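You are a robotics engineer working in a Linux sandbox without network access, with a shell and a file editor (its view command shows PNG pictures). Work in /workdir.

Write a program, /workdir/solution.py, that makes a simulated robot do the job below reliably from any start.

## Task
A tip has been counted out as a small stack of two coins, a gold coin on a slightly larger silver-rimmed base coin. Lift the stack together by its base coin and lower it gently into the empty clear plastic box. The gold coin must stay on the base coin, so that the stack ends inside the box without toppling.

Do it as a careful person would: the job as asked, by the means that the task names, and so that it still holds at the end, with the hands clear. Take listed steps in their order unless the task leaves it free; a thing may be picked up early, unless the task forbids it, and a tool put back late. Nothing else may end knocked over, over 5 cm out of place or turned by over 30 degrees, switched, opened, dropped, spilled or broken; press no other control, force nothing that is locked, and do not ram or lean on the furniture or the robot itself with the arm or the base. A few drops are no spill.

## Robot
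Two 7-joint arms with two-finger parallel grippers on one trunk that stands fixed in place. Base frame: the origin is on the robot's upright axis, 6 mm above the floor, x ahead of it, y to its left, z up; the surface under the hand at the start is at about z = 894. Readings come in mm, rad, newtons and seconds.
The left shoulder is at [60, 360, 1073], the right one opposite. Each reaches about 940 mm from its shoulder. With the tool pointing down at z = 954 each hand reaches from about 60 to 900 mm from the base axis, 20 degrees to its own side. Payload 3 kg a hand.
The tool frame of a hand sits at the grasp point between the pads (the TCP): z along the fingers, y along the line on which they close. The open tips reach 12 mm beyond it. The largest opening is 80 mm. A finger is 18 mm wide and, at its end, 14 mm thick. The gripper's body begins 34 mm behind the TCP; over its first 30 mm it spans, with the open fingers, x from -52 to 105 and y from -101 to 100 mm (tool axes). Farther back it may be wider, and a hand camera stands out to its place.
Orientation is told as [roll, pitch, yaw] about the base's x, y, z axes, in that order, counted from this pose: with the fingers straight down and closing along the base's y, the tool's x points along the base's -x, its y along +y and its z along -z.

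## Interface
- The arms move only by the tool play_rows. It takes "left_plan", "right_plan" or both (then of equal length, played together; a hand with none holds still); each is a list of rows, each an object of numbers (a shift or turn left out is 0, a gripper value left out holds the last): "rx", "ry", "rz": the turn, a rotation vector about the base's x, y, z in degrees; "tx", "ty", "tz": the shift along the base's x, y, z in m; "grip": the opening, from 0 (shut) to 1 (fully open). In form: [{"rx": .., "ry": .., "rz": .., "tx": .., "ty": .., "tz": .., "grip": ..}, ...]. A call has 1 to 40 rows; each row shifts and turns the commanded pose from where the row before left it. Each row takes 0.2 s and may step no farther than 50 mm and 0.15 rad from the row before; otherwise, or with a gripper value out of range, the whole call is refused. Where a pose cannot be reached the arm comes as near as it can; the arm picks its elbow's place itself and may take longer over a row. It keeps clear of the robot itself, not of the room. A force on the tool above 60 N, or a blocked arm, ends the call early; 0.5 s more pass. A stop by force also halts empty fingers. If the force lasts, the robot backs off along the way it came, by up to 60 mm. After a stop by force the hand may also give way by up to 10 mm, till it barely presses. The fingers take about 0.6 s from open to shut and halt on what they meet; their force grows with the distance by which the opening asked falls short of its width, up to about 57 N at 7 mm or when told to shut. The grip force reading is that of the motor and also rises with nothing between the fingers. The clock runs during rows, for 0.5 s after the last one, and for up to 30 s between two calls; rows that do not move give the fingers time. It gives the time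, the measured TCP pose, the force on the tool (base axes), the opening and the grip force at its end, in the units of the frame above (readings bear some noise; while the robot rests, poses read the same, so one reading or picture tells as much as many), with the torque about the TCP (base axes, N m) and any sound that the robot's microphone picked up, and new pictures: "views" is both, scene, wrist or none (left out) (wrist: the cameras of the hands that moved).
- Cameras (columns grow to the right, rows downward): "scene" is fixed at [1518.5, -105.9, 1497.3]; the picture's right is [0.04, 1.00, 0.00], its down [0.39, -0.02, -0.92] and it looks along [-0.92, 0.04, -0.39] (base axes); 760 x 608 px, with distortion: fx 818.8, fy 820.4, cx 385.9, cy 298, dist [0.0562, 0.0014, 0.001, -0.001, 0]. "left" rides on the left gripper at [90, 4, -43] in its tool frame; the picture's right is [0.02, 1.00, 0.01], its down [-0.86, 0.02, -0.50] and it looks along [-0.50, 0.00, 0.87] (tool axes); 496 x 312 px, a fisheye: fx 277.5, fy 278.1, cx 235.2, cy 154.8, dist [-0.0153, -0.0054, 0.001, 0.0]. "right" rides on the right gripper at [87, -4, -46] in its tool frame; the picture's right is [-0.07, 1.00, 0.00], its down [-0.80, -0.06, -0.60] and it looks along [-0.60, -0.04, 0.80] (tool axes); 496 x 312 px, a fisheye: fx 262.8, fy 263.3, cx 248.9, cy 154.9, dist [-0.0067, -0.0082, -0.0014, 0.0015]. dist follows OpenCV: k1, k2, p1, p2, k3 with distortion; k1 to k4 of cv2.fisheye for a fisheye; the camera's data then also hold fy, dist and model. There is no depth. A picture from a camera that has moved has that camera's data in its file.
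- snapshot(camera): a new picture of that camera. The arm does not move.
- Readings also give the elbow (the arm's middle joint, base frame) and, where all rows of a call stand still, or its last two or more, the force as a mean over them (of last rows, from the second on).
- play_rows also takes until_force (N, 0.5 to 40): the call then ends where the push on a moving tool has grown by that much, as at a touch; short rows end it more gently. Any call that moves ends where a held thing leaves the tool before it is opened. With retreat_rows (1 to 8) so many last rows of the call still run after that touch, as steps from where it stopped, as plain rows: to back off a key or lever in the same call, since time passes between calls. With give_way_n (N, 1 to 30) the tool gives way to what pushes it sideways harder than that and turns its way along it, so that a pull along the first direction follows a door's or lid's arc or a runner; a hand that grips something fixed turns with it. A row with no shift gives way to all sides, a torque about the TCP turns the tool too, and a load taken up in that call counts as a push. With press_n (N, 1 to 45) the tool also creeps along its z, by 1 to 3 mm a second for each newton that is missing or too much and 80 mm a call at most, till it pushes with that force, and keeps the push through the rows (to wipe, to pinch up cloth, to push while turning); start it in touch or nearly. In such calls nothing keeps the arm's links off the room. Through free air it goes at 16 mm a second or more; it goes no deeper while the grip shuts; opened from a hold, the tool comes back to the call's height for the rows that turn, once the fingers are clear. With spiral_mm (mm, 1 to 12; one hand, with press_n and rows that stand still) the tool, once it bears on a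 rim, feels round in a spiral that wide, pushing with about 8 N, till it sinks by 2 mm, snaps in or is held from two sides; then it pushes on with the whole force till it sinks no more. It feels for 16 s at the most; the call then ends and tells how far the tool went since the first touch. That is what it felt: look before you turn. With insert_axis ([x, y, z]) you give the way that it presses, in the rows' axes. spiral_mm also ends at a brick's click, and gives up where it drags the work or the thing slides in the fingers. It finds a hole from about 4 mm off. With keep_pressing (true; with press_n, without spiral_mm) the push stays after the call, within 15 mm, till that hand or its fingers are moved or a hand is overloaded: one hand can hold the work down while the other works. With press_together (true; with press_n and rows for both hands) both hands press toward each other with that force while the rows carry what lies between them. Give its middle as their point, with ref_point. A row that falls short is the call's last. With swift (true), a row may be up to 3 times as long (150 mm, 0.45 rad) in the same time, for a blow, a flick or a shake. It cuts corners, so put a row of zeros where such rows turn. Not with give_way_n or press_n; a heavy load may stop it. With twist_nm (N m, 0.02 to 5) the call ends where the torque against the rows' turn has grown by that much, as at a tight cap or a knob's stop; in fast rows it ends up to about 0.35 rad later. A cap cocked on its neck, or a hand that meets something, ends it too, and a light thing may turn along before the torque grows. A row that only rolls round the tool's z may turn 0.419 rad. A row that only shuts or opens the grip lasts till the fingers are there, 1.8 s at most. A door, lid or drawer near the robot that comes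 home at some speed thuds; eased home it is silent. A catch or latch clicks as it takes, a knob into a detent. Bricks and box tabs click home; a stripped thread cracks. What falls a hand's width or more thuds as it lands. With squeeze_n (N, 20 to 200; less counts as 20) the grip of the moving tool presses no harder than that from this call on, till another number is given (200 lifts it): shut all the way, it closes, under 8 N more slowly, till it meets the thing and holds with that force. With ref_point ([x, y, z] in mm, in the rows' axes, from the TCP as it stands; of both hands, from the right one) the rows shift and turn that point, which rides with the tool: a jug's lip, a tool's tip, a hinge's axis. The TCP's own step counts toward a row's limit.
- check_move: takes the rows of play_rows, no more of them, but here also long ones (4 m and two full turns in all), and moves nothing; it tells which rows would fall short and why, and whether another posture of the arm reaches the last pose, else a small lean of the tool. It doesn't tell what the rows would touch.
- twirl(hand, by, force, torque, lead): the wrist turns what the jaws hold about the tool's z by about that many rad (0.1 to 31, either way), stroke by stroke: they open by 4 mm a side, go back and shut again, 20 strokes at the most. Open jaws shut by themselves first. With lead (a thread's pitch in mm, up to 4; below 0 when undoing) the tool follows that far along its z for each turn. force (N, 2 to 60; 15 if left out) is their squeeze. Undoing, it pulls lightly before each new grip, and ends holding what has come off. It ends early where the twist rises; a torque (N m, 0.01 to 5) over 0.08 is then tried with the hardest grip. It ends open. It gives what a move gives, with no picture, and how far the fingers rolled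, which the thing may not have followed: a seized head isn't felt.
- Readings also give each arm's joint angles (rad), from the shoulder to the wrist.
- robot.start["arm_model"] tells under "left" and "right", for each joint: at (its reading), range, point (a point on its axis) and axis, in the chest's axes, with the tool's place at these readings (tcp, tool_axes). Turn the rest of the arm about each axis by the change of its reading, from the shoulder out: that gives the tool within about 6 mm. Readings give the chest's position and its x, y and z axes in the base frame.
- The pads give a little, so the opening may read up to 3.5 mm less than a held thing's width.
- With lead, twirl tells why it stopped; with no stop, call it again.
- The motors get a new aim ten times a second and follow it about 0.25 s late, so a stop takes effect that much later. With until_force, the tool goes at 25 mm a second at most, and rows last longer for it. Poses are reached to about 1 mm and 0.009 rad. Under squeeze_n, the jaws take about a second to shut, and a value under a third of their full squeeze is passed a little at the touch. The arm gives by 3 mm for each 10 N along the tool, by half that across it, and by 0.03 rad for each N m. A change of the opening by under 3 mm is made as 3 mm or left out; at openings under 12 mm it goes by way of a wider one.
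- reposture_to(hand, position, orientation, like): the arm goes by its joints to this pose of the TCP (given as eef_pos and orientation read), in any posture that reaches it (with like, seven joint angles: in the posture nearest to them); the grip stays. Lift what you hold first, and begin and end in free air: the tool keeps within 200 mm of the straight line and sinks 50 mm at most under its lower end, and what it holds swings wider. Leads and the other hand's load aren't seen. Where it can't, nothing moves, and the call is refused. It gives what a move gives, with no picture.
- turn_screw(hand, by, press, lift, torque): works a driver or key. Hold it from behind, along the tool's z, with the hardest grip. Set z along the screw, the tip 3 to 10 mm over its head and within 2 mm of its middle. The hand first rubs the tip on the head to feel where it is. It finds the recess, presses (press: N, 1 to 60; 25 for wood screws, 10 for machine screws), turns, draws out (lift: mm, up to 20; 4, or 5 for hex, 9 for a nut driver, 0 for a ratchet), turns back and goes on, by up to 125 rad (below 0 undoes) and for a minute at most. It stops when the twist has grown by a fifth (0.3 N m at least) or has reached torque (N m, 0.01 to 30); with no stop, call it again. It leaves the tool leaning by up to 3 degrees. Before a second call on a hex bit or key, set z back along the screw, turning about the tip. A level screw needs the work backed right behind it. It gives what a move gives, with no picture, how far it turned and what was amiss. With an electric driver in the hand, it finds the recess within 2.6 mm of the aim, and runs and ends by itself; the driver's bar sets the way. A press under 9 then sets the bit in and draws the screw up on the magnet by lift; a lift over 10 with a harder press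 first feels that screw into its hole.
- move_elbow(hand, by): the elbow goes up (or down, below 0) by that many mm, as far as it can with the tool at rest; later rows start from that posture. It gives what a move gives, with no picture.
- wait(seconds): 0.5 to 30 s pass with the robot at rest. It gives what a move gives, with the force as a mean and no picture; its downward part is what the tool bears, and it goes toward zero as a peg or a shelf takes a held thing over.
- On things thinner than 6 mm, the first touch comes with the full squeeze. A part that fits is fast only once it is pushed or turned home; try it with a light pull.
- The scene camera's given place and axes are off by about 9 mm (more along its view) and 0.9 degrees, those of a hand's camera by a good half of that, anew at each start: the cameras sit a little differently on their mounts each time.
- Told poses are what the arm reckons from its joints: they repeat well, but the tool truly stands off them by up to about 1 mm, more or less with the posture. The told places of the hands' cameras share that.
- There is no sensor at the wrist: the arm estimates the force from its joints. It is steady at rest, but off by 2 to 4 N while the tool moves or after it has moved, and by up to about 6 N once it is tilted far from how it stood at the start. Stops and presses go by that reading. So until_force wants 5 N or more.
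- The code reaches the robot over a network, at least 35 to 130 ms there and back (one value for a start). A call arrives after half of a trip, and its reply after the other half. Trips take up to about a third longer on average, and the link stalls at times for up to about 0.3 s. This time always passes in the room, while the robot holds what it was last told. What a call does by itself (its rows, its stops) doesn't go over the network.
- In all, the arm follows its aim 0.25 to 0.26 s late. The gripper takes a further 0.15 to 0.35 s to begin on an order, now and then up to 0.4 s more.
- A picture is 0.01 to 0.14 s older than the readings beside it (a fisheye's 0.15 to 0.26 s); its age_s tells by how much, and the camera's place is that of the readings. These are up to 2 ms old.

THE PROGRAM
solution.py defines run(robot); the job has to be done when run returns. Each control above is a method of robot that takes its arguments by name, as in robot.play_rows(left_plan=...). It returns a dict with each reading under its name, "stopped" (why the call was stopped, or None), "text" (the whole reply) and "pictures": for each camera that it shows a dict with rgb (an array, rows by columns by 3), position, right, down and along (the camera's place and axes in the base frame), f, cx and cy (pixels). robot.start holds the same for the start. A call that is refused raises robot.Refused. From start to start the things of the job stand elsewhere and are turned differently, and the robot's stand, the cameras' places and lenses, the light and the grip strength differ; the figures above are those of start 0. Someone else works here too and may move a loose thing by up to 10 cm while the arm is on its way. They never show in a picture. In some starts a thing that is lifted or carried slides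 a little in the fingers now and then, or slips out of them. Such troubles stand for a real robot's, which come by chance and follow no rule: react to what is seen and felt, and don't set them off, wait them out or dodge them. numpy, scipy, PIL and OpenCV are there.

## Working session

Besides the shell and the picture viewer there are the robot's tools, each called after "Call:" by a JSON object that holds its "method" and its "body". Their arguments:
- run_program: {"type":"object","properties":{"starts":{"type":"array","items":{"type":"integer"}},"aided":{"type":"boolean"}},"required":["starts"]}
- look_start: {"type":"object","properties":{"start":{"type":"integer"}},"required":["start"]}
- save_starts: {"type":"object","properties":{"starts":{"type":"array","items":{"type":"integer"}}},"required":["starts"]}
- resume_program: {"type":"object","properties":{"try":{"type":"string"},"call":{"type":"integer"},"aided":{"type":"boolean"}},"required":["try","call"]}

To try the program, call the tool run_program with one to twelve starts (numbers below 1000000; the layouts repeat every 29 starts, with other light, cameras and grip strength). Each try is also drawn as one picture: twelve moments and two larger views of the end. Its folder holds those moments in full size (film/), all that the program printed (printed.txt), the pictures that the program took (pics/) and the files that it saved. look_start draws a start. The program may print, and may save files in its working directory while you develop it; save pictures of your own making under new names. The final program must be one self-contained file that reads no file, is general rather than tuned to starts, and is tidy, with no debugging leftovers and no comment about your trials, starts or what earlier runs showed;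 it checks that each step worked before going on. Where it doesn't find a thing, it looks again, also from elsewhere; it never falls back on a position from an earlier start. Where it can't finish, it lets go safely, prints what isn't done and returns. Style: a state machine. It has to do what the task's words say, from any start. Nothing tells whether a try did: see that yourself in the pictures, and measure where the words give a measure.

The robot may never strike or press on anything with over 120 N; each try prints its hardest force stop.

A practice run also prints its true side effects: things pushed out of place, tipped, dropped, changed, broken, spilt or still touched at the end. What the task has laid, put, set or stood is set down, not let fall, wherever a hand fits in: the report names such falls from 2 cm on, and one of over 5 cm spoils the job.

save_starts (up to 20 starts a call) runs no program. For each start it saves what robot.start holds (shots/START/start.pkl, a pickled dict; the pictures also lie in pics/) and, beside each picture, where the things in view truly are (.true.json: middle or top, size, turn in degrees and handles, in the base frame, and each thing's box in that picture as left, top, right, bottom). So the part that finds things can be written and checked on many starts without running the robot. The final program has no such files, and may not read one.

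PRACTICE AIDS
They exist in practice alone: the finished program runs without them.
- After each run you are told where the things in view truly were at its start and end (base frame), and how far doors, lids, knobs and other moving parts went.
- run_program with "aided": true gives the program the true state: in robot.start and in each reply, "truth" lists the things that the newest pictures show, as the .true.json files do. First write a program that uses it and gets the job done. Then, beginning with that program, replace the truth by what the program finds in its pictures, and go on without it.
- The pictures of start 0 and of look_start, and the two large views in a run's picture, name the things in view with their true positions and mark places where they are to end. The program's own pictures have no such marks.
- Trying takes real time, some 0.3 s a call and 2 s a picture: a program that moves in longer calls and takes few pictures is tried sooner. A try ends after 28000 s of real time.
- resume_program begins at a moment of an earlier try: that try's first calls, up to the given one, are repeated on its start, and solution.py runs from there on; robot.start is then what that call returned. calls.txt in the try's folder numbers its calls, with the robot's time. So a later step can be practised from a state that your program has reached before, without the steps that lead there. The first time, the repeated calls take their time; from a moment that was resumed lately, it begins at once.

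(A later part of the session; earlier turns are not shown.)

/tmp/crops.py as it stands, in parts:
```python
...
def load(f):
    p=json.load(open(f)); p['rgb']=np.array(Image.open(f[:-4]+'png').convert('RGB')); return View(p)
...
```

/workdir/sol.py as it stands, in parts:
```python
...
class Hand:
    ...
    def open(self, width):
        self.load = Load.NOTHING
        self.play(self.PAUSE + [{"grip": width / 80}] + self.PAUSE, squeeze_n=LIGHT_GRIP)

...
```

```bash
cd /workdir && cat src/a_head.py src/f_hand.py; cat build.sh dev.sh
```

```text
"""Lift a stack of two coins by its base coin and lower it into the clear box.

The hand camera finds the coins and the box; its mount is calibrated on the coins on the way.
The fingertips feel for the surface under the stack, so that they close on the base coin.
They then go into the box along its diagonal until the hand meets the rim, and open there.

Lengths are in mm and angles in rad, in the robot's base frame.
"""
from collections import Counter, deque
from dataclasses import dataclass
from enum import Enum, auto
from functools import cached_property

import cv2
import numpy as np
from scipy import ndimage
from scipy.optimize import least_squares
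from scipy.spatial.transform import Rotation

# The things of the job.
GOLD_RADIUS, GOLD_THICK = 12.1, 2.4
BASE_RADIUS, BASE_THICK = 12.9, 2.2
CORE_RADIUS = 9.2                   # the yellow middle of the base coin
STACK_TOP = 10.5                    # of the stack on its pad, over the counter
BOX_HALF, BOX_HEIGHT, BOX_WALL = 45.0, 88.0, 2.0
SLOT_HALF, SILL_HEIGHT = 20.0, 12.0
ROUGH_COUNTER_Z = 900.0             # until it has been measured

# The robot.
SHOULDERS = {"left": np.array([60.0, 360.0, 1073.0]), "right": np.array([60.0, -360.0, 1073.0])}
TIP = 12.0                          # the fingertips, under the TCP
PALM = 34.0                         # the hand's body, over the TCP
CAMERA_OUT, CAMERA_UP = 90.0, 45.0  # roughly, from the TCP
BODY_PARTS = (((0, 0), (32, 104)), ((0, 0), (52, 18)), ((-70, 0), (55, 30)))  # middles, half sizes
FINGER_CORNERS = np.array([[10, 41], [10, -41], [-10, 41], [-10, -41]])
FIRM_GRIP, LIGHT_GRIP = 55.0, 20.0  # N
GIVE, GIVE_PER_NEWTON = 1.0, 0.018  # by which the opening reads under a held coin's width

# Heights of the TCP over the counter.
SURVEY_HEIGHT = 230.0
TRAVEL_HEIGHT = 135.0
CARRY_HEIGHT = BOX_HEIGHT + TIP + 12.0


# --------------------------------------------------------------------- the arms

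class Slipped(Exception):
    """A coin has left the fingers."""


class Blocked(Exception):
    """The hand did not get where it was sent."""


class Load(Enum):
    NOTHING = auto()
    GOLD = auto()
    STACK = auto()


class Hand:
    """One arm, with its tool pointing straight down, and its camera."""

    MOUNT_SPREAD = np.array([6, 6, 6, 0.012, 0.012, 0.012])
    PAUSE = [{"tx": 0.0}] * 2

    def __init__(self, robot, side):
        self.robot, self.side, self.reply = robot, side, robot.start
        self.shoulder = SHOULDERS[side]
        self.load = Load.NOTHING
        self.mount = np.zeros(6)        # shared by all views of this camera
        self.calibrated = False

    def reading(self, name):
        return np.array(self.reply[f"{self.side}_{name}"], float)

    @property
    def xy(self):
        return self.reading("eef_pos")[:2]

    @property
    def z(self):
        return self.reading("eef_pos")[2]

    @property
    def yaw(self):
        return self.reading("orientation")[2]

    @property
    def attitude(self):
        return Rotation.from_euler("xyz", self.reading("orientation"))

    def spare_reach(self, xy, z):
        """How much farther than this place the arm reaches."""
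        arm, wrist_out, wrist_up = 706, 88, 210
        reach = np.sqrt(arm ** 2 - (z + wrist_up - self.shoulder[2]) ** 2) + wrist_out
        return reach - length(xy - self.shoulder[:2])

    def within_reach(self, xy, z):
        outward = (xy - self.shoulder[:2]) / length(xy - self.shoulder[:2])
        return xy + outward * min(self.spare_reach(xy, z) - 15, 0)

    def can_turn(self, xy, yaw):
        """Whether the last joint has the range for this turn at this place."""
        model = self.robot.start["arm_model"][self.side]
        low, high = model["range"][-1]
        joint = np.sign(model["axis"][-1][2]) * (yaw - bearing(xy - self.shoulder[:2]))
        return (low + 0.2 < joint) & (joint < high - 0.2)

    def felt_load(self):
        """What the opening says is between the shut fingers."""
        force = self.reading("grip_force")
        radius = (self.reading("grip_width") + GIVE + GIVE_PER_NEWTON * force) / 2
        if force < 5 or not GOLD_RADIUS - 1 < radius < BASE_RADIUS + 1:
            return Load.NOTHING
        return Load.STACK if radius > GOLD_RADIUS + 0.23 else Load.GOLD

    def play(self, rows, **options):
        for first in range(0, len(rows), 40):
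            plan = {f"{self.side}_plan": rows[first:first + 40]}
            self.reply = self.robot.play_rows(**plan, **options)
            if self.load not in (Load.NOTHING, self.felt_load()):
                self.load = self.felt_load()
                raise Slipped
            if self.reply["stopped"]:
                return

    def rows_through(self, legs):
        """Rows for straight legs (xy, z, yaw, mm a row), which start, bend and end softly."""
        steps, here = [], np.r_[self.xy, self.z, self.yaw]
        for xy, z, yaw, stride in legs:
            change, here = np.r_[xy, z, yaw] - here, np.r_[xy, z, yaw]
            count = int(max(length(change[:3]) / stride, abs(change[3]) / 0.14)) + 1
            steps += [np.r_[change[:3] / 1000, np.degrees(change[3])] / count] * count
        steps = ndimage.convolve1d(np.pad(steps, ((1, 1), (0, 0))), [0.25, 0.5, 0.25], axis=0)
        rows = [dict(zip(("tx", "ty", "tz", "rz"), step)) for step in steps.tolist()]
        if self.load is Load.NOTHING:       # held coins are to stay just as they lay
            lean = np.degrees(turned(self.reading("orientation")[:2], self.yaw))
            rows[0]["rx"], rows[0]["ry"] = (-lean).tolist()
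        return rows

    def move(self, xy, z, yaw, above=0.0, stride=40, views="none"):
        """Move through free air, first straight up if the hand is lower than `above`."""
        rise = [(self.xy, above, self.yaw, min(stride, 33))] if self.z < above - 3 else []
        settle = self.PAUSE[:1] if views != "none" else []
        self.play(self.rows_through(rise + [(xy, z, yaw, stride)]) + settle, views=views)
        if length(at_height(xy, z) - self.reading("eef_pos")) > 6 or abs(yaw - self.yaw) > 0.06:
            raise Blocked

    def sink_to(self, xy, z):
        """Go down through what should be free air. A real obstacle stops a second try too."""
        for stride in (5, 2):
            self.play(self.rows_through([(xy, z, self.yaw, stride)]), until_force=6)
            if not self.reply["stopped"]:
                return
        raise Blocked

    def touch_down(self, xy, z, doubt):
        """Go down over xy, creeping at last, to a touch that is due within `doubt` of z.

        The force reading can feign a touch, so an early one counts only if it repeats.
        """
        last_stop, lowest = np.inf, z - 2 * doubt - 2
        for _ in range(5):
            legs = [(xy, min(self.z, z + doubt), self.yaw, 5), (xy, lowest, self.yaw, 1)]
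            self.play(self.rows_through(legs), until_force=5)
            repeated, last_stop = last_stop - self.z < 0.8, self.z
            if not self.reply["stopped"] or (repeated and self.z > z + doubt + 5):
                break
            if repeated or (self.load is not Load.NOTHING and self.z < z + 1.5):
                return
        raise Blocked

    def tip(self, toward):
        """Lean the tool this way and back, slowly through the slopes at which coins slide."""
        upright, axis = self.attitude, at_height(turned(toward, np.pi / 2), 0.0)
        for angle, count in ((0.15, 4), (0.45, 50), (0.85, 10), (0.0, 10)):
            turn = Rotation.from_rotvec(angle * axis) * upright * self.attitude.inv()
            row = dict(zip(("rx", "ry", "rz"), (turn.as_rotvec(degrees=True) / count).tolist()))
            self.play([row] * count)

    def look(self, kind=View):
        if self.reply is self.robot.start or not self.reply.get("pictures"):
            self.play(self.PAUSE, views="wrist")
        return kind(self.reply["pictures"][self.side], self.mount)

    def shut(self, force):
        self.play([{"grip": 0.0}] + self.PAUSE, squeeze_n=force)
        self.load = self.felt_load()

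    def pinch(self):
        """Shut on a thin wall without a jolt."""
        self.play([{"grip": width / 80} for width in range(20, -1, -4)], squeeze_n=LIGHT_GRIP)
        self.shut(FIRM_GRIP)

    def open(self, width):
        self.load = Load.NOTHING
        self.play(self.PAUSE + [{"grip": width / 80}] + self.PAUSE, squeeze_n=LIGHT_GRIP)

    def park(self):
        place = self.shoulder + (320, self.shoulder[1] / 3, 180)
        self.move(place[:2], place[2], 0.0)

    def locate(self, sightings, z, z_spread=8.0):
        """The coin that these sightings agree on, or None. Corrects the camera's mount."""
        prior = self.mount if self.calibrated else np.zeros(6)
        spread = self.MOUNT_SPREAD * (0.03 if self.calibrated else 1)
        place, mount, misfit = triangulate(sightings, z, z_spread, prior, spread)
        if misfit > 1.5 or abs(place[2] - z) > 25 or length(mount / self.MOUNT_SPREAD) > 5:
            return None
        self.mount[:] = mount
        return Coin(place, sightings)
cat src/*.py > sol.py
sh build.sh; cat sol.py harness.py $1 > solution.py; python smoke.py 2>&1 | tail -4; python -m pyflakes sol.py 2>/dev/null
```

```bash
cd /workdir && ls && ls tries 2>/dev/null | tail -5; d=$(ls -d */076_start276 2>/dev/null | head -1); echo $d; cut -c1-170 $d/calls.txt | tail -24; cat harness.py; cat inj_mix.py
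```

```text
__pycache__
arm.py
att.py
build.sh
collect.py
data.py
dev.sh
dropbody.py
drops.py
drops2.py
drops3.py
drops4.py
droptest.py
ed.py
exp_box.py
exp_deep.py
exp_drop.py
exp_hold.py
exp_in.py
exp_tip.py
exp_tip2.py
exp_tip3.py
exp_turn.py
exp_wall.py
exp_wall_v031.py
expbase.py
fb.py
fb2.py
fb3.py
fb4.py
fb5.py
fb6.py
fb7.py
fb8.py
fb9.py
fc.py
fd.pkl
fd.py
fd2.py
fe.py
ff.py
fg.pkl
fg.py
harness.py
holds.py
inj.py
inj_edge.py
inj_mix.py
inj_pics.py
inj_res.py
inj_res2.py
inj_res3.py
inj_res4.py
inj_tilt.py
land.py
leanview.py
lev.py
lev2.py
lg.py
lg2.py
lib0.py
logit.py
mont.py
mounts.pkl
phase.py
phase2.py
pics
pv.py
replay.py
runs
shots
smoke.py
sol.py
sol17.py
sol18.py
solution.py
src
src_corner
src_v13
src_v14
src_v15
src_v16
src_v17
src_v18
src_v19
src_v20
start0
t_box.py
t_box2.py
t_coin.py
t_core.py
t_corner.py
t_diag.py
t_lean.py
t_over.py
t_pad.py
t_sep.py
t_v.py
tilt.py
tk.py
tl.py
tr.py
trc.py
up.py
v
runs/076_start276
7 25.9 s play_rows
8 30.5 s play_rows
9 33.7 s play_rows
10 34.9 s play_rows
11 35.9 s play_rows
12 39.3 s play_rows
13 40.3 s play_rows
14 42.9 s play_rows
15 43.9 s play_rows
16 48.8 s play_rows
17 50.6 s play_rows
18 52.2 s play_rows
19 54.1 s play_rows
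20 55.5 s play_rows
21 57.3 s play_rows
22 60.1 s play_rows
23 63.1 s play_rows
24 65.1 s play_rows
25 68.9 s play_rows
26 71.3 s play_rows
27 73.5 s play_rows
28 75.4 s play_rows
29 78.5 s play_rows
30 80.9 s play_rows


# ---- development harness (not part of the final program)
import pickle, traceback, time
def _wrap(job, log):
    for st in State:
        n = st.name.lower()
        if hasattr(job, n):
            def mk(f, n):
                def g():
                    log.append(('state', n, None))
                    try: return f()
                    finally:
                        h = job.hand
                        log.append(('after', n, dict(gold=job.gold and job.gold.place.copy(), base=job.base and job.base.place.copy(), box=job.box and (job.box.pose, job.box.score), counter=job.counter, side=h and h.side, mount=h and h.mount.copy(), pos=h and h.reading('eef_pos'), yaw=h and h.yaw, w=h and h.reading('grip_width'), t=h and h.reply['t'], hints=(list(job.coin_hints), list(job.box_hints)))))
                return g
            setattr(job, n, mk(getattr(job, n), n))
class _Robot:
    def __init__(s, r, log): s.r, s.log, s.start, s.Refused = r, log, r.start, r.Refused
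    def play_rows(s, **k):
        try: r = s.r.play_rows(**k)
        except s.Refused as e: print('REFUSED', e); raise
        s.log.append(('call', k, r)); return r
def run(robot):
    log = [('start', None, robot.start)]
    job = Job(_Robot(robot, log))
    if 'inject' in globals(): inject(job, log)
    _wrap(job, log)
    try: job.run()
    finally:
        pickle.dump(log, open('log.pkl', 'wb'))
        ab = dict(survey='S', decide='', find_gold='g', find_base='e', find_box='b', lift='U', hover='H', approach='A', grip='G', carry='C', lower='L', release='R', finish='F')
        print(''.join(ab.get(n, '[%s]' % n) for k, n, _ in log if k == 'state'))
import random
def inject(job, log):
    """practice only: lose the stack somewhere between pad and box"""
    rnd = random.Random(int(job.robot.start['left_eef_pos'][0] * 10))
    carry = job.carry; left = [1]
    def f():
        h = job.hand
        if not left[0]: return carry()
        left[0] = 0
        way = np.linspace(h.xy, job.box.xy, 100); way = way[job.box.distance(way) > 18]
        edge = way[np.abs(way[:, 1] - h.xy[1] + 68).argmin()]
        xy = edge if rnd.random() < 0.5 else way[rnd.randrange(len(way) // 3, len(way))]
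        print('drop', (xy - h.xy).round())
        h.move(xy, h.z, h.yaw)
        h.load = Load.NOTHING
        h.play([{'grip': 0.4, 'tx': rnd.choice([0, .004])}] * 3)
        raise Slipped
    job.carry = f
```

```bash
cd /workdir && cat src/e_plan.py src/c_box.py src/d_coin.py
```

```text
# ---------------------------------------------------- choosing the hand's turn

YAWS = np.radians(np.arange(-170, 171, 2.0))


def body_gap(points, xy, yaw):
    """The level distance of points from the body of a hand that stands at xy."""
    local = turned(points - xy, -yaw)
    return np.min([length(np.maximum(np.abs(local - middle) - half, 0))
                   for middle, half in BODY_PARTS], 0)


def crowding(views, xy, z):
    """For each of YAWS, the area (cm^2) of what may stand in the body's way at this height."""
    step = 5.0
    grid = square_grid(xy, 140, step)
    taken = clutter(views, at_height(grid, z))
    past_front_edge = np.logical_or.accumulate(~taken, 0)
    overlap = np.maximum(1 - body_gap(grid[taken & past_front_edge], xy, YAWS[:, None]) / 10, 0)
    return overlap.sum(1) * (step / 10) ** 2


def unevenness(coin):
    """For each of YAWS, how unlike the ground under the two fingertips looks (a span of 1).

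    One fingertip on the pad's edge keeps both from a coin that lies beside the pad.
    """
    tip = lattice(np.arange(-10, 11, 2), np.arange(16, 49, 2)).reshape(-1, 2)
    offsets = at_height(turned(tip, YAWS[:, None]), 0.0)

    def yellowness(points):
        views = [disc.view for disc in coin.sightings]
        return np.mean([view.sample(view.tones, view.project(points))[..., 1] for view in views], 0)

    change = yellowness(coin.place + offsets) - yellowness(coin.place - offsets)
    unlike = np.minimum(np.abs(change), 0.1).mean(1)
    return unlike / max(np.ptp(unlike), 0.025)


def box_gaps(box, xy):
    """For each of YAWS, the gap between the box and the body of a hand beside it."""
    floor = box.floor()
    walls = np.vstack([floor[0], floor[-1], floor[:, 0], floor[:, -1]])
    return body_gap(walls, xy, YAWS[:, None]).min(1)


def finger_gaps(box, xy):
    """For each of YAWS, the gap between the box's walls and the fingers inside it."""
    corners = xy + turned(FINGER_CORNERS, YAWS[:, None])
    return -box.distance(corners).max(1) - BOX_WALL


# ------------------------------------------------------- finding the clear box

@dataclass
class Box:
    xy: np.ndarray
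    yaw: float              # the way that the slotted wall faces
    foot: float
    score: float = 0.0
    views: tuple = ()       # that it was fitted to

    @property
    def rim(self):
        return self.foot + BOX_HEIGHT

    @property
    def pose(self):
        return np.r_[self.xy, self.yaw, self.foot]

    def shifted(self, shift):
        return Box(self.xy + shift, self.yaw, self.foot)

    def floor(self):
        """A grid of points over the ground that the box stands on."""
        return self.xy + turned(square_grid((0, 0), BOX_HALF + BOX_WALL / 2, 4), self.yaw)

    def distance(self, xy):
        """Distance from the outside of the walls, negative within them."""
        beyond = np.abs(turned(xy - self.xy, -self.yaw)) - (BOX_HALF + BOX_WALL / 2)
        return length(np.maximum(beyond, 0)) + np.minimum(beyond.max(-1), 0)


def box_wireframe():
    """Points on the cut edges of the clear walls, and the edges' directions there."""
    a, s, top, sill = BOX_HALF, SLOT_HALF, BOX_HEIGHT, SILL_HEIGHT
    edges = [((-a, -a, top), (-a, a, top)), ((a, -a, sill), (a, a, sill))]
    for side in (-1, 1):
        y, slot = side * a, side * s
        edges += [((-a, y, top), (a, y, top)), ((a, y, top), (a, slot, top)),
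                  ((a, y, sill), (a, y, top)), ((a, slot, sill), (a, slot, top))]
    points, directions = [], []
    for first, last in np.array(edges):
        span = length(last - first)
        count = int(span / (4 if first[2] == top else 9))
        points += [first + (last - first) * (n + 0.5) / count for n in range(count)]
        directions += [(last - first) / span] * count
    return np.array(points), np.array(directions)


WIRE_POINTS, WIRE_DIRECTIONS = box_wireframe()


def wire_strengths(view, poses):
    """How well each wireframe point lies on a line in the view, for rows of (x, y, yaw, foot)."""
    def pixels(points):
        xy = turned(points[None, :, :2], poses[:, 2:3]) + poses[:, None, :2]
        return view.project(at_height(xy, points[:, 2] + poses[:, 3:4]))

    here = pixels(WIRE_POINTS)
    return view.line_strength(here, pixels(WIRE_POINTS + WIRE_DIRECTIONS) - here)


def box_scores(views, poses):
    return np.mean([wire_strengths(view, poses).mean(1) for view in views], 0)


def shows_box(view, box):
    """Whether the view has lines where this box has its edges, both lengthwise and crosswise."""
    strengths = wire_strengths(view, box.pose[None])[0]
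    weaker = min(strengths[np.abs(WIRE_DIRECTIONS[:, axis]) > 0.5].mean() for axis in (0, 1))
    return strengths.mean() > 0.2 and weaker > 0.1


def best_shift(view, box):
    """The shift of up to about 10 cm with which this box fits the view best."""
    shifts = square_grid((0, 0), 106, 2).reshape(-1, 2)
    return shifts[box_scores([view], box.pose + np.pad(shifts, ((0, 0), (0, 2)))).argmax()]


def refine_box(views, box, step=2.0, free_height=False):
    """Climb to the best wireframe pose near the given one."""
    pose = box.pose
    near = np.arange(-2, 3)
    moves = lattice(near, near, near / 50, [-2, 0, 2] if free_height else [0]).reshape(-1, 4)
    sight = at_height(box.xy, box.rim) - views[0].pose()[0]
    moves[:, :2] += moves[:, 3:] * sight[:2] / min(sight[2], -50)
    while step > 0.4:
        scores = box_scores(views, pose + moves * step)
        pose = pose + moves[scores.argmax()] * step
        step *= 0.6
    return Box(pose[:2], pose[2], pose[3], scores.max(), tuple(views))


def rim_candidates(view, centre, half, rim, count):
    """Places and turns at which four lines at the rim's height make up the box's square."""
    step, turns = 1.5, 22
    grid = square_grid(centre, half + 66, step)
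    pixels = view.project(at_height(grid, rim))
    down, across = np.gradient(pixels, axis=(0, 1))
    size = 2 * int(66 / step) + 1
    sides = []
    for angle in np.arange(2 * turns) * np.pi / (2 * turns):
        strength = view.line_strength(pixels, down * np.cos(angle) + across * np.sin(angle))
        kernel = np.zeros((size, size), np.float32)
        line = np.linspace(-BOX_HALF, BOX_HALF, 120)[:, None] * heading(angle) / step
        np.add.at(kernel, tuple(np.round(line + size // 2).astype(int).T), 1 / 120)
        lines = cv2.filter2D(strength.astype(np.float32), -1, kernel)
        lines = np.sqrt(np.maximum(cv2.dilate(lines, np.ones((3, 3))), 0) + 0.06)
        offset = np.round(heading(angle + np.pi / 2) * BOX_HALF / step).astype(int)
        sides.append(np.roll(lines, offset, (0, 1)) * np.roll(lines, -offset, (0, 1)))
    squares = np.array(sides[:turns]) * np.array(sides[turns:])
    best = squares.max(0) * (np.abs(grid - centre).max(-1) <= half)
    return [(grid[cell], squares[:, cell[0], cell[1]].argmax() * np.pi / (2 * turns))
            for cell in peaks(best, 9, count)]


def find_boxes(view, centre, half, foot, free_height=False, count=8):
    """What might be the box within `half` of `centre`, the likeliest first."""
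    boxes = []
    near = np.arange(-2, 3)
    turns = np.add.outer(np.arange(4) * np.pi / 2, [-0.025, 0, 0.025]).ravel()
    moves = lattice(1.5 * near, 1.5 * near, turns, [0]).reshape(-1, 4)
    for xy, yaw in rim_candidates(view, centre, half, foot + BOX_HEIGHT, count):
        poses = np.r_[xy, yaw, foot] + moves
        x, y, yaw, _ = poses[box_scores([view], poses).argmax()]
        boxes.append(refine_box([view], Box(np.array([x, y]), yaw, foot), free_height=free_height))
    return sorted(boxes, key=lambda box: -box.score)


# --------------------------------------------------------- finding the coins

@dataclass
class Disc:
    """A round yellow patch: the gold coin, or the middle of the base coin."""
    view: View
    place: np.ndarray
    pixel: np.ndarray
    radius: float
    roundness: float        # the share of the outline that lies on the circle
    level: float            # the yellowness at the outline
    glare: bool

    @property
    def xy(self):
        return self.place[:2]

    def may_have_radius(self, radius):
        return -2.6 < self.radius - radius < 1.6


@dataclass
class Coin:
    """A coin's top, as worked out from several sightings."""
    place: np.ndarray
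    sightings: list

    @property
    def xy(self):
        return self.place[:2]

    def outlines(self):
        """The sightings measured anew, at the coin's place and with the corrected camera."""
        discs = [measure_disc(disc.view, self.xy, self.place[2]) for disc in self.sightings]
        return [disc for disc in discs if disc]

    def has_radius(self, radius):
        radii = [disc.radius for disc in self.outlines()]
        return bool(radii) and -1.9 < np.median(radii) - radius < 1.0

    def base_offset(self):
        """From this gold coin to the base coin, if that shows under or beside it; else None."""
        areas, offsets = zip(*map(core_beside, self.outlines()))
        return offsets[np.argmax(areas)] if np.median(areas) > 15 else None


def fit_circle(points, tolerance):
    """Centre, radius and share of points of the circle that most of an outline lies on."""
    def through(chosen):
        a, b, c = np.linalg.lstsq(at_height(2 * chosen, 1.0), (chosen ** 2).sum(1), rcond=None)[0]
        return np.array([a, b]), np.sqrt(max(c + a * a + b * b, 0))

    def near(centre, radius):
        return np.abs(length(points - centre) - radius) < tolerance

    count = len(points)
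    triples = [(n + gap * np.arange(3)) % count
               for gap in (count // 3, count // 5) for n in range(0, count, 2)]
    inliers = max((near(*through(points[triple])) for triple in triples), key=np.sum)
    centre, radius = through(points[inliers])
    return centre, radius, near(centre, radius).mean()


def measure_disc(view, xy, z):
    """The round yellow patch about this place, or None."""
    origin = view.pose()[0]
    slant = (xy - origin[:2]) / (origin[2] - z)
    pixel_size = length(at_height(xy, z) - origin) / view.picture["f"]
    spokes = heading(np.arange(48) * np.pi / 24)
    radii = np.arange(0, 22, 0.2)
    for _ in range(3):
        pixels = view.project(at_height(xy + spokes[:, None] * radii[:, None], z))
        if not view.shows(pixels[:, radii < GOLD_RADIUS], 1).all():
            return None
        brightness, yellow, _ = np.moveaxis(view.sample(view.tones, pixels), -1, 0)
        inside, around = yellow[:, radii < 8], np.median(yellow[:, radii > 17])
        contrast = np.median(inside) - around
        if contrast < 0.12:
            return None
        level = around + contrast / 2
        beyond = (yellow < level) & (radii > 6)
        beyond[:, -1] = True
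        reach = radii[beyond.argmax(1)] - np.abs(spokes @ slant) * GOLD_THICK / 2
        shift, radius, roundness = fit_circle(spokes * reach[:, None], 0.4 + 0.4 * pixel_size)
        if not 7 < radius < 15.5:
            return None
        xy = xy + shift
    shade = np.percentile(view.tones[..., 0], 75) - np.median(brightness[:, radii > 17])
    if roundness < 0.5 or shade > 1.0:
        return None
    glare = np.percentile(yellow[:, radii < radius - 2.5], 3) < around + 0.6 * contrast
    place = at_height(xy, z)
    return Disc(view, place, view.project(place), radius, roundness, level, glare)


def shows_gold(view, place):
    """Whether most of a coin's area here is yellow, even if glare or shade spoil its outline."""
    offsets = square_grid((0, 0), 22, 0.5)
    yellow = view.sample(view.tones, view.project(place + at_height(offsets, 0.0)))[..., 1]
    around = np.median(yellow[length(offsets) > 17])
    return np.mean(yellow[length(offsets) < 11] > around + 0.1) > 0.7


def disc_kernel(radius, size):
    return (length(square_grid((0, 0), size, 1)) <= radius).astype(np.float32)


def yellow_spots(view, centre, half, z, contrast):
    """The coin-sized spots within `half` of `centre` that are yellower than the ground about."""
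    step = 1.5
    grid = square_grid(centre, half + 20, step)
    pixels = view.project(at_height(grid, z))
    yellow = view.sample(view.tones, pixels)[..., 1]
    kernel = disc_kernel(8 / step, 6)
    soft = blurred(yellow, 1.5)
    ring = [np.roll(soft, np.round(spoke * 18 / step).astype(int), (0, 1))
            for spoke in heading(np.arange(12) * np.pi / 6)]
    score = cv2.filter2D(yellow, -1, kernel / kernel.sum()) - np.sort(ring, 0)[-4] - contrast
    score *= view.shows(pixels) & (np.abs(grid - centre).max(-1) <= half)
    return [grid[cell] for cell in peaks(score, 9, 25)]


def find_discs(view, centre, half, z):
    """The coin-sized yellow discs within `half` of `centre`, the roundest first."""
    discs = []
    for xy in yellow_spots(view, centre, half, z, contrast=0.1):
        disc = measure_disc(view, xy, z)
        if disc and all(length(disc.xy - other.xy) > 8 for other in discs):
            discs.append(disc)
    return sorted(discs, key=lambda disc: -disc.roundness)


def core_beside(gold):
    """What shows of a base coin's yellow middle near the gold disc: its area and its offset."""
    step = 0.5
    offsets = square_grid((0, 0), 56, step)
    pixels = gold.view.project(gold.place + at_height(offsets, 0.0))
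    yellow = gold.view.sample(gold.view.tones, pixels)[..., 1]
    votes = np.where(yellow > gold.level, 1.0, -1.0) * (length(offsets) > gold.radius + 1.5)
    area = cv2.filter2D(votes, -1, disc_kernel((CORE_RADIUS - 1.2) / step, 20)) * step ** 2
    area *= length(offsets) < 45
    return area.max(), offsets[np.unravel_index(area.argmax(), area.shape)]


def triangulate(discs, z, z_spread, mount, mount_spread):
    """The coin's place, the camera's mount error and the worst misfit among the sightings."""
    sizes = [length(d.place - d.view.pose()[0]) / d.view.picture["f"] for d in discs]

    def misfits(guess):
        return np.array([(disc.view.project(guess[:3], guess[3:]) - disc.pixel) * size
                         for disc, size in zip(discs, sizes)])

    def residuals(guess):
        priors = np.r_[(guess[2] - z) / z_spread, (guess[3:] - mount) / mount_spread]
        return np.r_[misfits(guess).ravel() / 0.4, priors]

    fit = least_squares(residuals, np.r_[discs[-1].place, mount], x_scale="jac").x
    return fit[:3], fit[3:], length(misfits(fit)).max()
```

```bash
cd /workdir && ls runs | tail -60 | tr '\n' ' '; echo; ls runs/*/log.pkl | tail -5; cat lg.py; cat holds.py; cat phase2.py
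```

```text
067_start233 067_start234 068_start229 069_start221 069_start228 070_start221 070_start228 071_start221 072_start221 073_start235 073_start236 073_start237 073_start238 073_start239 073_start240 074_start241 074_start242 074_start243 074_start244 074_start245 074_start246 074_start247 074_start248 074_start249 074_start250 074_start251 074_start252 075_start253 075_start254 075_start255 075_start256 075_start257 075_start258 075_start259 075_start260 075_start261 075_start262 075_start263 075_start264 076_start265 076_start266 076_start267 076_start268 076_start269 076_start270 076_start271 076_start272 076_start273 076_start274 076_start275 076_start276 077_start269 078_start269 079_start270 080_start270 081_start270 082_start270 083_start261 084_start269 085_start274 
runs/073_start236/log.pkl
runs/073_start237/log.pkl
runs/073_start238/log.pkl
runs/073_start239/log.pkl
runs/073_start240/log.pkl
import pickle,sys,numpy as np
np.set_printoptions(precision=1,suppress=True,linewidth=200)
def load(d): return pickle.load(open(d+'/log.pkl','rb'))
if __name__=='__main__':
  mode=sys.argv[1]
  for d in sys.argv[2:]:
    print(d); n=0; cur=''
    for k,a,r in load(d):
        if k=='state': cur=a
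        if k=='call':
            n+=1; s='left' if 'left_plan' in a else 'right'
            if mode=='all' or cur in mode.split(','):
                print('   ',n,'t%.1f'%r['t'],s[0],len(a[s+'_plan']),np.array(r[s+'_eef_pos']),np.degrees(r[s+'_orientation']),r[s+'_grip_width'],r[s+'_grip_force'],r[s+'_wrist_force'][2],'pic'*('views' in a),(r['stopped'] or '')[:50],[v for kk,v in r.items() if 'sound' in kk] or '')
        if k=='after' and a!='decide':
            print(a,n,'t%.0f'%r['t'],*[f'{q}={r[q]}' for q in('gold','base','corner') if r.get(q) is not None],'box=%s %.0fdeg %.2f'%(r['box'][0][[0,1,3]],np.degrees(r['box'][0][2]),r['box'][1]) if r['box'] and a in('find_box','hover','grip') else '','yaw %.0f w %.1f'%(np.degrees(r['yaw']),r['w']))
import pickle,sys
for d in sys.argv[1:]:
    L=pickle.load(open(d+'/hold.pkl','rb'))
    print(d,len(L))
    for sq in sorted({l[0] for l in L}):
        M=[(i,l) for i,l in enumerate(L) if l[0]==sq]
        print('  ',sq,'w %.1f-%.1f f %.0f'%(min(l[1] for _,l in M),max(l[1] for _,l in M),M[0][1][2]),'held %.0f'%sum(l[3] for _,l in M),[(i,round(l[3]),l[4]) for i,l in M if l[4]<l[1]-.7])
import pickle,sys,numpy as np
np.set_printoptions(precision=2,suppress=True,linewidth=200)
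P=np.arange(0.3,3,0.005); tot=0
for d in sys.argv[1:]:
    L=[l for l in pickle.load(open(d+'/drops.pkl','rb')) if l[1]['w']>23.3 and np.hypot(*l[1]['off'])<3.2 and l[1]['zc']>15 and l[0] not in('on=pad','t=2') and l[1]['z0']>5]
    if len(L)<30: continue
    y=np.clip(np.log(np.array([np.hypot(*l[2]) for l in L])+1),0,2.5); y-=y.mean()
    for nm,h in(('z',np.array([l[1]['z'] for l in L])),('z-z0',np.array([l[1]['z']-l[1]['z0'] for l in L]))):
        pw=np.array([abs((y*np.exp(2j*np.pi*h/p)).sum())**2/(y**2).sum() for p in P]); print(d,len(L),nm,P[pw.argmax()].round(2),pw.max().round(1),end='; ')
    tot=tot+pw
    F={'z0':lambda p:p['z0'],'h':lambda p:p['z']-p['z0'],'gx':lambda p:p['g'][0],'|gx|':lambda p:abs(p['g'][0]),'c':lambda p:np.hypot(*p['c']),'off':lambda p:np.hypot(*p['off']),'w':lambda p:p['w'],'roll':lambda p:p['lean'][0],'pitch':lambda p:p['lean'][1],'|roll|':lambda p:abs(p['lean'][0]),'|pitch|':lambda p:abs(p['lean'][1])}
    if 'lg' in L[0][1]: F.update({'groll':lambda p:p['lg'][0],'gpitch':lambda p:p['lg'][1],'|groll|':lambda p:abs(p['lg'][0]),'|gpitch|':lambda p:abs(p['lg'][1])})
    print('\n   ',' '.join('%s:%.1f'%(k,np.corrcoef([f(l[1]) for l in L],y)[0,1]*len(y)**.5) for k,f in F.items()), 'F',np.mean([l[1]['F'] for l in L]).round(1),'w',np.mean([l[1]['w'] for l in L]).round(2))
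print(P[tot.argmax()],tot.max())
```

```bash
cd /workdir && python3 lg.py grip,lift,carry,hover,lower,release runs/073_start236 runs/073_start238 | cut -c1-170 | grep -v '^find\|^survey\|^approach\|^finish'; for s in 075_start261 076_start274 076_start275; do echo $s; wc -l runs/$s/calls.txt; cat runs/$s/printed.txt; done
```

```text
runs/073_start236
    16 t44.6 l 40 [674.8  13.9 922.6] [ 0.  -0.5 36. ] 40.5 0.4 -0.4  stopped in row 17 (left hand): the force on the to 
    17 t46.5 l 31 [674.5  12.7 922.5] [ 0.  0. 36.] 40.5 0.0 -0.4  stopped in row 7 (left hand): the force on the too 
    18 t48.0 l 3 [674.5  12.7 922.6] [ 0.  0. 36.] 23.8 38.1 -0.8   
grip 18 t48 gold=[674.5  13.2 913.8] box=[ 547.3 -162.2  906.4] 179deg 0.62 yaw 36 w 23.8
    19 t49.9 l 6 [ 674.    12.8 1018.2] [ 0.  0. 36.] 23.5 37.9 1.2 pic  
lift 19 t50 gold=[674.5  13.2 913.8]  yaw 36 w 23.5
    20 t51.4 l 5 [ 624.9  -54.4 1018.5] [ 0.  -0.1 36. ] 23.5 38.1 0.3 pic  
    21 t52.6 l 3 [ 637.3  -53.8 1018.7] [ 0.1  0.  36. ] 31.7 0.1 -1.7   
carry 21 t53 gold=[674.5  13.2 913.8]  yaw 36 w 31.7
after_slip 21 t53  yaw 36 w 31.7
    43 t107.3 l 40 [630.9 -54.8 922.6] [  -0.2    0.1 -128.1] 39.6 0.0 0.4  stopped in row 14 (left hand): the force on the to 
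    44 t109.1 l 35 [629.9 -55.3 922.8] [   0.1   -0.2 -128.2] 39.6 0.0 3.0  stopped in row 6 (left hand): the force on the too 
    45 t110.8 l 3 [629.9 -55.3 922.7] [   0.1   -0.2 -128.2] 0.0 30.2 -0.8   
    46 t112.8 l 5 [629.9 -55.3 922.7] [   0.1   -0.2 -128.2] 40.0 0.0 -0.4   
grip 46 t113 box=[ 547.  -161.8  906.4] 179deg 0.61 yaw -128 w 40.0
    60 t148.4 l 40 [630.  -55.7 922.6] [   0.1   -0.2 -112.2] 40.0 0.0 0.6  stopped in row 14 (left hand): the force on the to 
    61 t150.4 l 35 [629.9 -54.7 922.6] [  -0.1    0.3 -112.2] 40.0 0.2 0.6  stopped in row 7 (left hand): the force on the too 
    62 t152.3 l 3 [629.9 -54.8 922.6] [  -0.1    0.3 -112.2] 0.0 28.6 0.0   
    63 t154.5 l 5 [629.9 -54.8 922.6] [  -0.1    0.3 -112.2] 40.0 0.0 0.0   
grip 63 t154 box=[ 546.6 -162.2  907. ] 179deg 0.56 yaw -112 w 40.0
    77 t191.0 l 40 [630.1 -54.5 916.7] [  0.    0.2 -86.3] 40.0 0.1 -0.5  stopped in row 21 (left hand): the force on the to 
    78 t192.9 l 28 [630.2 -54.8 916.7] [  0.   -0.3 -86.3] 40.0 0.1 -0.7  stopped in row 6 (left hand): the force on the too 
    79 t194.4 l 3 [630.2 -54.8 916.7] [  0.   -0.3 -86.3] 24.0 38.2 -0.6   
grip 79 t194 gold=[630.  -54.6 910.9] box=[ 546.6 -162.3  906.7] 179deg 0.60 yaw -86 w 24.0
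    80 t196.4 l 7 [ 629.8  -55.1 1018.2] [  0.   -0.3 -86.4] 24.0 38.0 -2.2 pic  
lift 80 t196 gold=[630.  -54.6 910.9]  yaw -86 w 24.0
    81 t198.8 l 8 [ 603.6  -88.8 1019.1] [ -0.1  -0.3 -45.7] 24.0 38.0 -1.7 pic  
carry 81 t199 gold=[630.  -54.6 910.9]  yaw -46 w 24.0
    82 t200.5 l 6 [ 546.6 -163.  1019. ] [ -0.1  -0.3 -45.8] 24.0 38.4 -0.3 pic  
hover 82 t200 gold=[630.  -54.6 910.9] box=[ 546.6 -162.3  906.7] 179deg 0.59 yaw -46 w 24.0
    83 t203.3 l 8 [ 546.4 -162.   967.1] [  0.   -0.3 -45.7] 24.0 37.7 0.9 pic  
    84 t206.4 l 15 [ 546.5 -163.2  958.3] [  0.   -0.3 -45.7] 24.0 38.0 0.9  stopped in row 13 (left hand): the force on the to 
lower 84 t206 gold=[630.  -54.6 910.9]  yaw -46 w 24.0
    85 t208.4 l 5 [ 546.5 -163.2  958.2] [  0.   -0.3 -45.7] 30.4 0.0 0.3   
release 85 t208  yaw -46 w 30.4
runs/073_start238
    16 t44.5 r 40 [639.6  44.9 923.3] [ -0.2  -0.2 -16.1] 40.0 0.0 2.4  stopped in row 10 (right hand): the force on the t 
    17 t46.4 r 38 [639.5  44.7 923.3] [  0.2  -0.1 -16. ] 40.0 0.2 2.7  stopped in row 6 (right hand): the force on the to 
    18 t47.9 r 3 [639.5  44.7 923.4] [  0.2  -0.1 -16. ] 24.0 40.6 1.9   
grip 18 t48 gold=[639.7  44.8 907. ] box=[ 583.7 -131.8  907.1] 200deg 0.71 yaw -16 w 24.0
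    19 t49.7 r 6 [ 639.4   44.8 1018.9] [  0.2  -0.1 -16. ] 24.0 40.9 -1.0 pic  
lift 19 t50 gold=[639.7  44.8 907. ]  yaw -16 w 24.0
    20 t51.1 r 4 [ 618.1  -23.2 1019. ] [  0.2  -0.1 -16.1] 24.0 40.7 0.7 pic  
    21 t52.2 r 3 [ 630.6  -23.3 1018.5] [  0.2   0.  -16. ] 32.0 0.0 0.4   
carry 21 t52 gold=[639.7  44.8 907. ]  yaw -16 w 32.0
after_slip 21 t52  yaw -16 w 32.0
    43 t105.7 r 40 [625.5 -22.8 917.7] [ -0.3  -0.1 -71.6] 40.0 0.0 1.3  stopped in row 18 (right hand): the force on the t 
    44 t107.3 r 29 [625.1 -23.  917.7] [  0.3   0.1 -71.6] 40.0 0.1 2.3  stopped in row 5 (right hand): the force on the to 
    45 t108.8 r 3 [625.1 -23.  917.7] [  0.3   0.2 -71.6] 23.8 41.0 2.0   
    46 t110.4 r 5 [625.1 -23.1 917.7] [  0.3   0.1 -71.6] 40.2 0.1 2.0   
grip 46 t110 box=[ 583.9 -131.6  907.1] 200deg 0.72 yaw -72 w 40.2
    60 t144.5 r 40 [624.8 -23.2 917.6] [ -0.2   0.  -72.2] 40.2 0.1 2.1  stopped in row 18 (right hand): the force on the t 
    61 t146.3 r 29 [624.8 -23.3 917.5] [  0.    0.  -72.2] 40.2 0.0 1.2  stopped in row 6 (right hand): the force on the to 
    62 t147.9 r 3 [624.8 -23.2 917.5] [  0.    0.  -72.2] 23.8 41.2 1.1   
grip 62 t148 gold=[624.9 -23.2 910.4] box=[ 584.1 -131.6  907.1] 200deg 0.69 yaw -72 w 23.8
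    63 t149.8 r 7 [ 624.5  -23.7 1019.4] [  0.    0.  -72.2] 23.8 41.1 -2.1 pic  
lift 63 t150 gold=[624.9 -23.2 910.4]  yaw -72 w 23.8
carry 63 t150 gold=[624.9 -23.2 910.4]  yaw -72 w 23.8
    64 t152.4 r 10 [ 584.  -131.2 1019.6] [ -0.1  -0.2 -23.9] 23.8 41.3 -0.6 pic  
hover 64 t152 gold=[624.9 -23.2 910.4] box=[ 584.1 -131.6  907.1] 200deg 0.64 yaw -24 w 23.8
    65 t155.1 r 8 [ 584.4 -132.   966.4] [ -0.1  -0.2 -23.9] 23.8 41.1 1.5 pic  
    66 t158.2 r 15 [ 584.8 -131.8  959.2] [ -0.1  -0.2 -23.9] 23.8 40.7 0.5  stopped in row 13 (right hand): the force on the t 
lower 66 t158 gold=[624.9 -23.2 910.4]  yaw -24 w 23.8
    67 t159.9 r 5 [ 583.6 -131.7  959. ] [ -0.1  -0.2 -23.9] 30.0 0.0 0.3   
release 67 t160  yaw -24 w 30.0
075_start261
87 runs/075_start261/calls.txt
Done: the coins lie stacked in the box.
076_start274
92 runs/076_start274/calls.txt
Done: the coins lie stacked in the box.
076_start275
112 runs/076_start275/calls.txt
Done: the coins lie stacked in the box.
```

```bash
cd /workdir && python3 holds.py $(dirname $(ls runs/*/hold.pkl)) | cut -c1-220 | head -70; python3 - <<'E'
import glob,pickle,numpy as np
out=[]
for f in sorted(glob.glob('/workdir/runs/06[0-9]_*/log.pkl')+glob.glob('/workdir/runs/07*/log.pkl'))[-30:]:
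    L=pickle.load(open(f,'rb'))
    for k,a,r in L:
        if k=='call' and a.get('squeeze_n',0)>30:
            s='left' if 'left_plan' in a else 'right'
            out.append((a['squeeze_n'],r[s+'_grip_force'],r[s+'_grip_width'])); break
print(out)
E
```

```text
runs/015_start0 18
   35 w 24.0-24.2 f 33 held 86 [(5, 4, 22.8), (17, 5, 22.8)]
   200 w 23.5-24.0 f 57 held 91 [(6, 2, 22.3)]
runs/015_start1 24
   35 w 24.1-24.1 f 34 held 100 [(1, 12, 22.6), (3, 9, 22.6), (5, 11, 22.6), (7, 2, 22.6), (13, 1, 22.6), (17, 2, 22.6), (21, 8, 22.6)]
   200 w 23.5-24.1 f 44 held 112 [(6, 3, 22.6), (10, 1, 22.6), (14, 5, 22.6)]
runs/015_start14 24
   35 w 23.7-24.2 f 32 held 135 []
   200 w 23.0-23.7 f 64 held 134 []
runs/015_start17 20
   35 w 24.2-24.4 f 20 held 76 [(1, 5, 22.8), (7, 8, 22.9), (11, 5, 22.8), (13, 3, 22.9), (17, 4, 22.8), (19, 8, 22.9)]
   200 w 24.2-24.4 f 20 held 62 [(0, 4, 23.0), (4, 1, 0.0), (6, 4, 0.0), (8, 8, 22.8), (12, 8, 22.7), (14, 4, 0.0), (16, 1, 23.6)]
runs/015_start2 24
   35 w 23.9-24.2 f 31 held 107 [(1, 2, 22.6), (3, 10, 22.6), (9, 5, 22.6), (11, 8, 22.6), (15, 6, 22.6), (19, 8, 22.9), (21, 10, 22.9)]
   200 w 22.9-23.9 f 53 held 129 [(16, 9, 22.3), (22, 5, 0.0)]
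runs/015_start25 24
   35 w 24.2-24.4 f 24 held 114 [(9, 5, 22.9), (11, 11, 22.6), (13, 4, 22.9), (19, 6, 22.9)]
   200 w 24.2-24.2 f 23 held 91 [(0, 9, 22.9), (2, 4, 0.0), (10, 6, 22.6), (12, 6, 22.9), (14, 2, 22.9), (16, 2, 22.9), (20, 6, 22.9)]
runs/016_start1 6
   200 w 0.0-24.4 f 44 held 72 []
runs/016_start17 8
   200 w 22.8-24.7 f 20 held 84 [(7, 1, 0.0)]
runs/016_start25 16
   200 w 24.2-24.7 f 23 held 188 [(1, 9, 22.9)]
[(55.0, 21.0, 24.4), (55.0, 35.0, 24.0), (55.0, 27.2, 0.0), (55.0, 22.8, 2.6), (55.0, 27.2, 0.0), (55.0, 47.7, 23.8), (55.0, 22.0, 24.4), (55.0, 30.0, 24.2), (55.0, 45.1, 23.6), (55.0, 50.6, 23.4), (55.0, 49.9, 23.8), (55.0, 44.4, 23.7), (55.0, 41.1, 23.6), (55.0, 29.7, 2.5), (55.0, 44.2, 24.0), (55.0, 38.1, 23.8), (55.0, 23.2, 24.4), (55.0, 40.6, 24.0), (55.0, 52.8, 23.4), (55.0, 38.9, 23.9)]
```

```bash
cd /workdir && ls shots | wc -l; ls shots/0 shots/0/pics; python3 - <<'E'
import json,glob,collections,numpy as np
f=glob.glob('/workdir/shots/0/**/*scene.true.json',recursive=True)[0]
print(open(f).read()[:1500])
E
```

```text
40
shots/0:
pics
start.pkl

shots/0/pics:
000_left.json
000_left.png
000_left.true.json
000_right.json
000_right.png
000_right.true.json
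000_scene.json
000_scene.png
000_scene.true.json
{"time_s": 0.0, "things": [{"name": "two euro coin", "centre": [656.0, 89.0, 901.0], "size": [26.0, 26.0, 2.0], "yaw": -93.0, "tilt": 0, "foot_top_z": [900.0, 902.0], "box": [501, 482, 523, 491]}, {"name": "note box", "centre": [584.0, -182.0, 938.0], "size": [92.0, 92.0, 88.0], "yaw": -24.0, "tilt": 0, "foot_top_z": [894.0, 982.0], "box": [242, 384, 343, 491]}, {"name": "fifty cent coin", "centre": [656.0, 89.0, 903.0], "size": [24.0, 24.0, 2.0], "yaw": -93.0, "tilt": 0, "foot_top_z": [902.0, 905.0], "box": [502, 476, 522, 489]}, {"name": "receipt pad", "centre": [656.0, 89.0, 897.0], "size": [105.0, 148.0, 6.0], "yaw": -93.0, "tilt": 0, "foot_top_z": [894.0, 900.0], "box": [464, 451, 567, 528]}, {"name": "pay out key", "centre": [820.0, 107.0, 927.0], "handles": [[820.0, 107.0, 929.0]], "moves": "slides", "axis": [0.0, 0.0, -1.0], "now": -0.0, "shut_open": [0.0, 2.0], "box": [541, 545, 579, 562]}, {"name": "plus key", "centre": [782.0, -230.0, 913.0], "handles": [[782.0, -230.0, 915.0]], "moves": "slides", "axis": [0.0, 0.0, -1.0], "now": -0.0, "shut_open": [0.0, 2.0], "box": [229, 549, 251, 563]}, {"name": "ok key", "centre": [817.0, 55.0, 927.0], "handles": [[817.0, 55.0, 929.0]], "moves": "slides", "axis": [0.0, 0.0, -1.0], "now": -0.0, "shut_open": [0.0, 2.0], "box": [491, 546, 529, 562]}, {"name": "equals key", "centre": [784.0, -202.0, 913.0], "handles": [[784.0, -202.0, 915.0]], "moves": "slides", "axis": [0.0, 0.0, -1.0], "now": -0.0, "shut_open": [0.0, 2.0], "box":
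```

```bash
cd /workdir && python3 - <<'E'
import json,glob,collections,numpy as np
H=collections.defaultdict(list)
for f in glob.glob('/workdir/shots/*/pics/000_scene.true.json'):
    T=json.load(open(f))['things']; d={t['name']:t for t in T}
    if 'note box' not in d or 'receipt pad' not in d: continue
    z0=d['note box']['foot_top_z'][0]; a=np.array(d['receipt pad']['centre'][:2]); b=np.array(d['note box']['centre'][:2])
    for t in T:
        if 'foot_top_z' in t:
            p=np.array(t['centre'][:2]); dist=min(np.hypot(*(p-q)) for q in np.linspace(a,b))
            H[t['name']].append((t['foot_top_z'][1]-z0,dist,max(t['size'][:2])/2))
for k,v in H.items():
    v=np.array(v); print(k,len(v),'top',v[:,0].max(),'mindist',v[:,1].min().round(),'half',v[:,2].max())
E
```

```text
two euro coin 37 top 9.0 mindist 0.0 half 13.0
note box 37 top 88.0 mindist 0.0 half 46.0
fifty cent coin 37 top 11.0 mindist 0.0 half 12.0
receipt pad 37 top 6.0 mindist 0.0 half 74.0
player card 32 top 91.0 mindist 94.0 half 27.0
desk pad 3 top 3.0 mindist 440.0 half 300.0
mug 3 top 87.0 mindist 529.0 half 49.0
card terminal 5 top 56.0 mindist 219.0 half 95.0
```

View /workdir/start0/pics/000_scene.png

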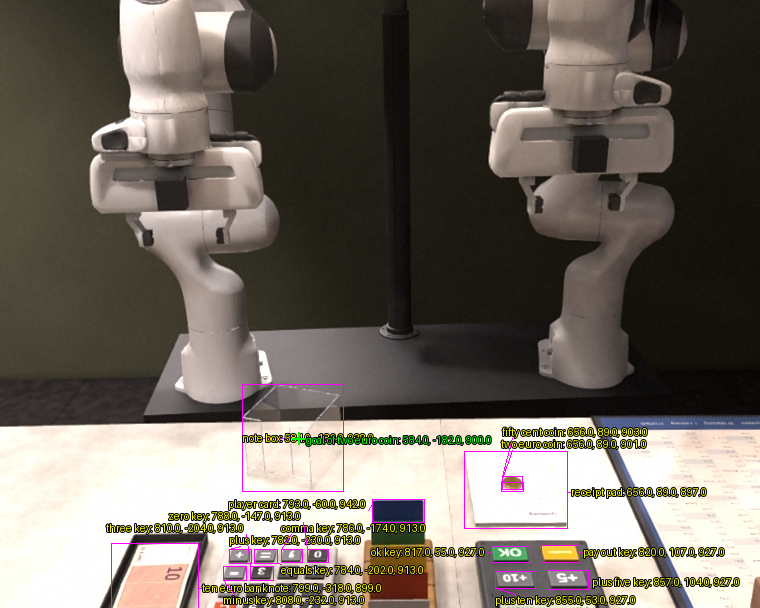

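```bash
cd /workdir && cat exp_hold.py; cat expbase.py | head -60
```

```text
def run(robot):
    x=X(robot); a=x.a; T=x.T; P=x.C; out=[]
    for i in range(24):
        sq=(200,35)[(i+int(P[0]))%2]
        if not x.restore(P): break
        if i: x.pick(x.C,-70); x.letgo('none')
        x.pick(x.C,0,sq=sq)
        w=float(a.g('grip_width')); f=float(a.g('grip_force')); t0=a.last['t']
        a.go([*a.pos[:2],T+80],step=25)
        for k in range(8):
            if a.g('grip_width')<w-.7: break
            a.go([P[0]+(-1)**k*30*(k<7),P[1],T+80],-15*(k%2==0),step=20)
        w2=float(a.g('grip_width'))
        out.append((sq,w,f,a.last['t']-t0,w2)); pickle.dump(out,open('hold.pkl','wb'))
        if w2<w-.7:
            if w2>21: a.go([*a.pos[:2],T+110]); x.upd(a.go([*a.pos[:2],T+110],hold=1,views='wrist')); q=x.C
            else: x.lookup(); continue
        else: q=P
        if np.linalg.norm(q-P)>70: break
        a.go([*q,T+26],0,step=15,hold=1); a.go([*q,T+8],0,step=1.5,until_force=5); x.letgo()
class X:
    def __init__(s,robot,side='left'):
        s.K={}; s.upd(robot.start); s.T=s.K['n']['foot_top_z'][0]
        s.a=Arm(robot,side); o=Arm(robot,'right' if side=='left' else 'left')
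        o.go([380,-480 if side=='left' else 480,1250]); s.a.last=o.last
        s.upd(s.a.go([*s.C,s.T+150],-40,hold=1,views='wrist'))
    def upd(s,r):
        s.seen=set()
        for n in('two euro coin','fifty cent coin','note box','receipt pad'):
            t=truth(r,n) if r.get('truth') else None
            if t: s.K[n[0]]=t; s.seen.add(n[0])
        LOG.clear(); return r
    C=property(lambda s:np.array(s.K['t']['centre'][:2],float))
    G=property(lambda s:np.array(s.K['f' if 'f' in s.K else 't']['centre'][:2],float))
    def pick(s,p,yaw,op=36,sq=20,views='none'):
        a=s.a; z=min(s.K['t']['foot_top_z'][0],s.K['f']['foot_top_z'][0])+12
        a.go([*p,z+12],yaw,grip=op,hold=1)
        a.go([*p,z+3],yaw,hold=1)
        for _ in range(3):
            a.go([*p,z-5],yaw,step=1,until_force=5)
            if a.pos[2]<z+1.2: break
        return s.upd(a.play([{'grip':0},{'tx':0}],squeeze_n=sq,views=views))
    def letgo(s,views='wrist'):
        s.upd(s.a.play([{'grip':.45},{'tx':0},{'tz':.012},{'tx':0}],views=views))
    def lookup(s):
        s.a.go([*s.a.pos[:2],s.T+150],grip=40)
        s.upd(s.a.go([*s.a.pos[:2],s.T+150],0,hold=1,views='wrist'))
    def restore(s,P,far=70):
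        a=s.a; wrap=lambda y:(y+110)%180-110
        for _ in range(5):
            d=s.G-s.C; n=np.linalg.norm(d); ang=np.degrees(np.arctan2(d[1],d[0]))
            if max(np.linalg.norm(s.G-P),np.linalg.norm(s.C-P))>far: return False
            if s.K['f']['centre'][2]<s.K['t']['centre'][2]-1 and n<20: return False
            if n>11:
                s.pick(s.G+d/n*4,wrap(ang))
                s.upd(a.go([*a.pos[:2],s.T+32],step=10,hold=1,views='wrist'))
                q=s.C+a.pos[:2]-s.G
                a.go([*q,s.T+25],step=10,hold=1); a.go([*q,s.T+8],step=1.5,until_force=5); s.letgo()
            elif n>3:
                s.pick((s.C+s.G)/2,wrap(ang+90),36+n); s.letgo()
            else: return True
        return False
```

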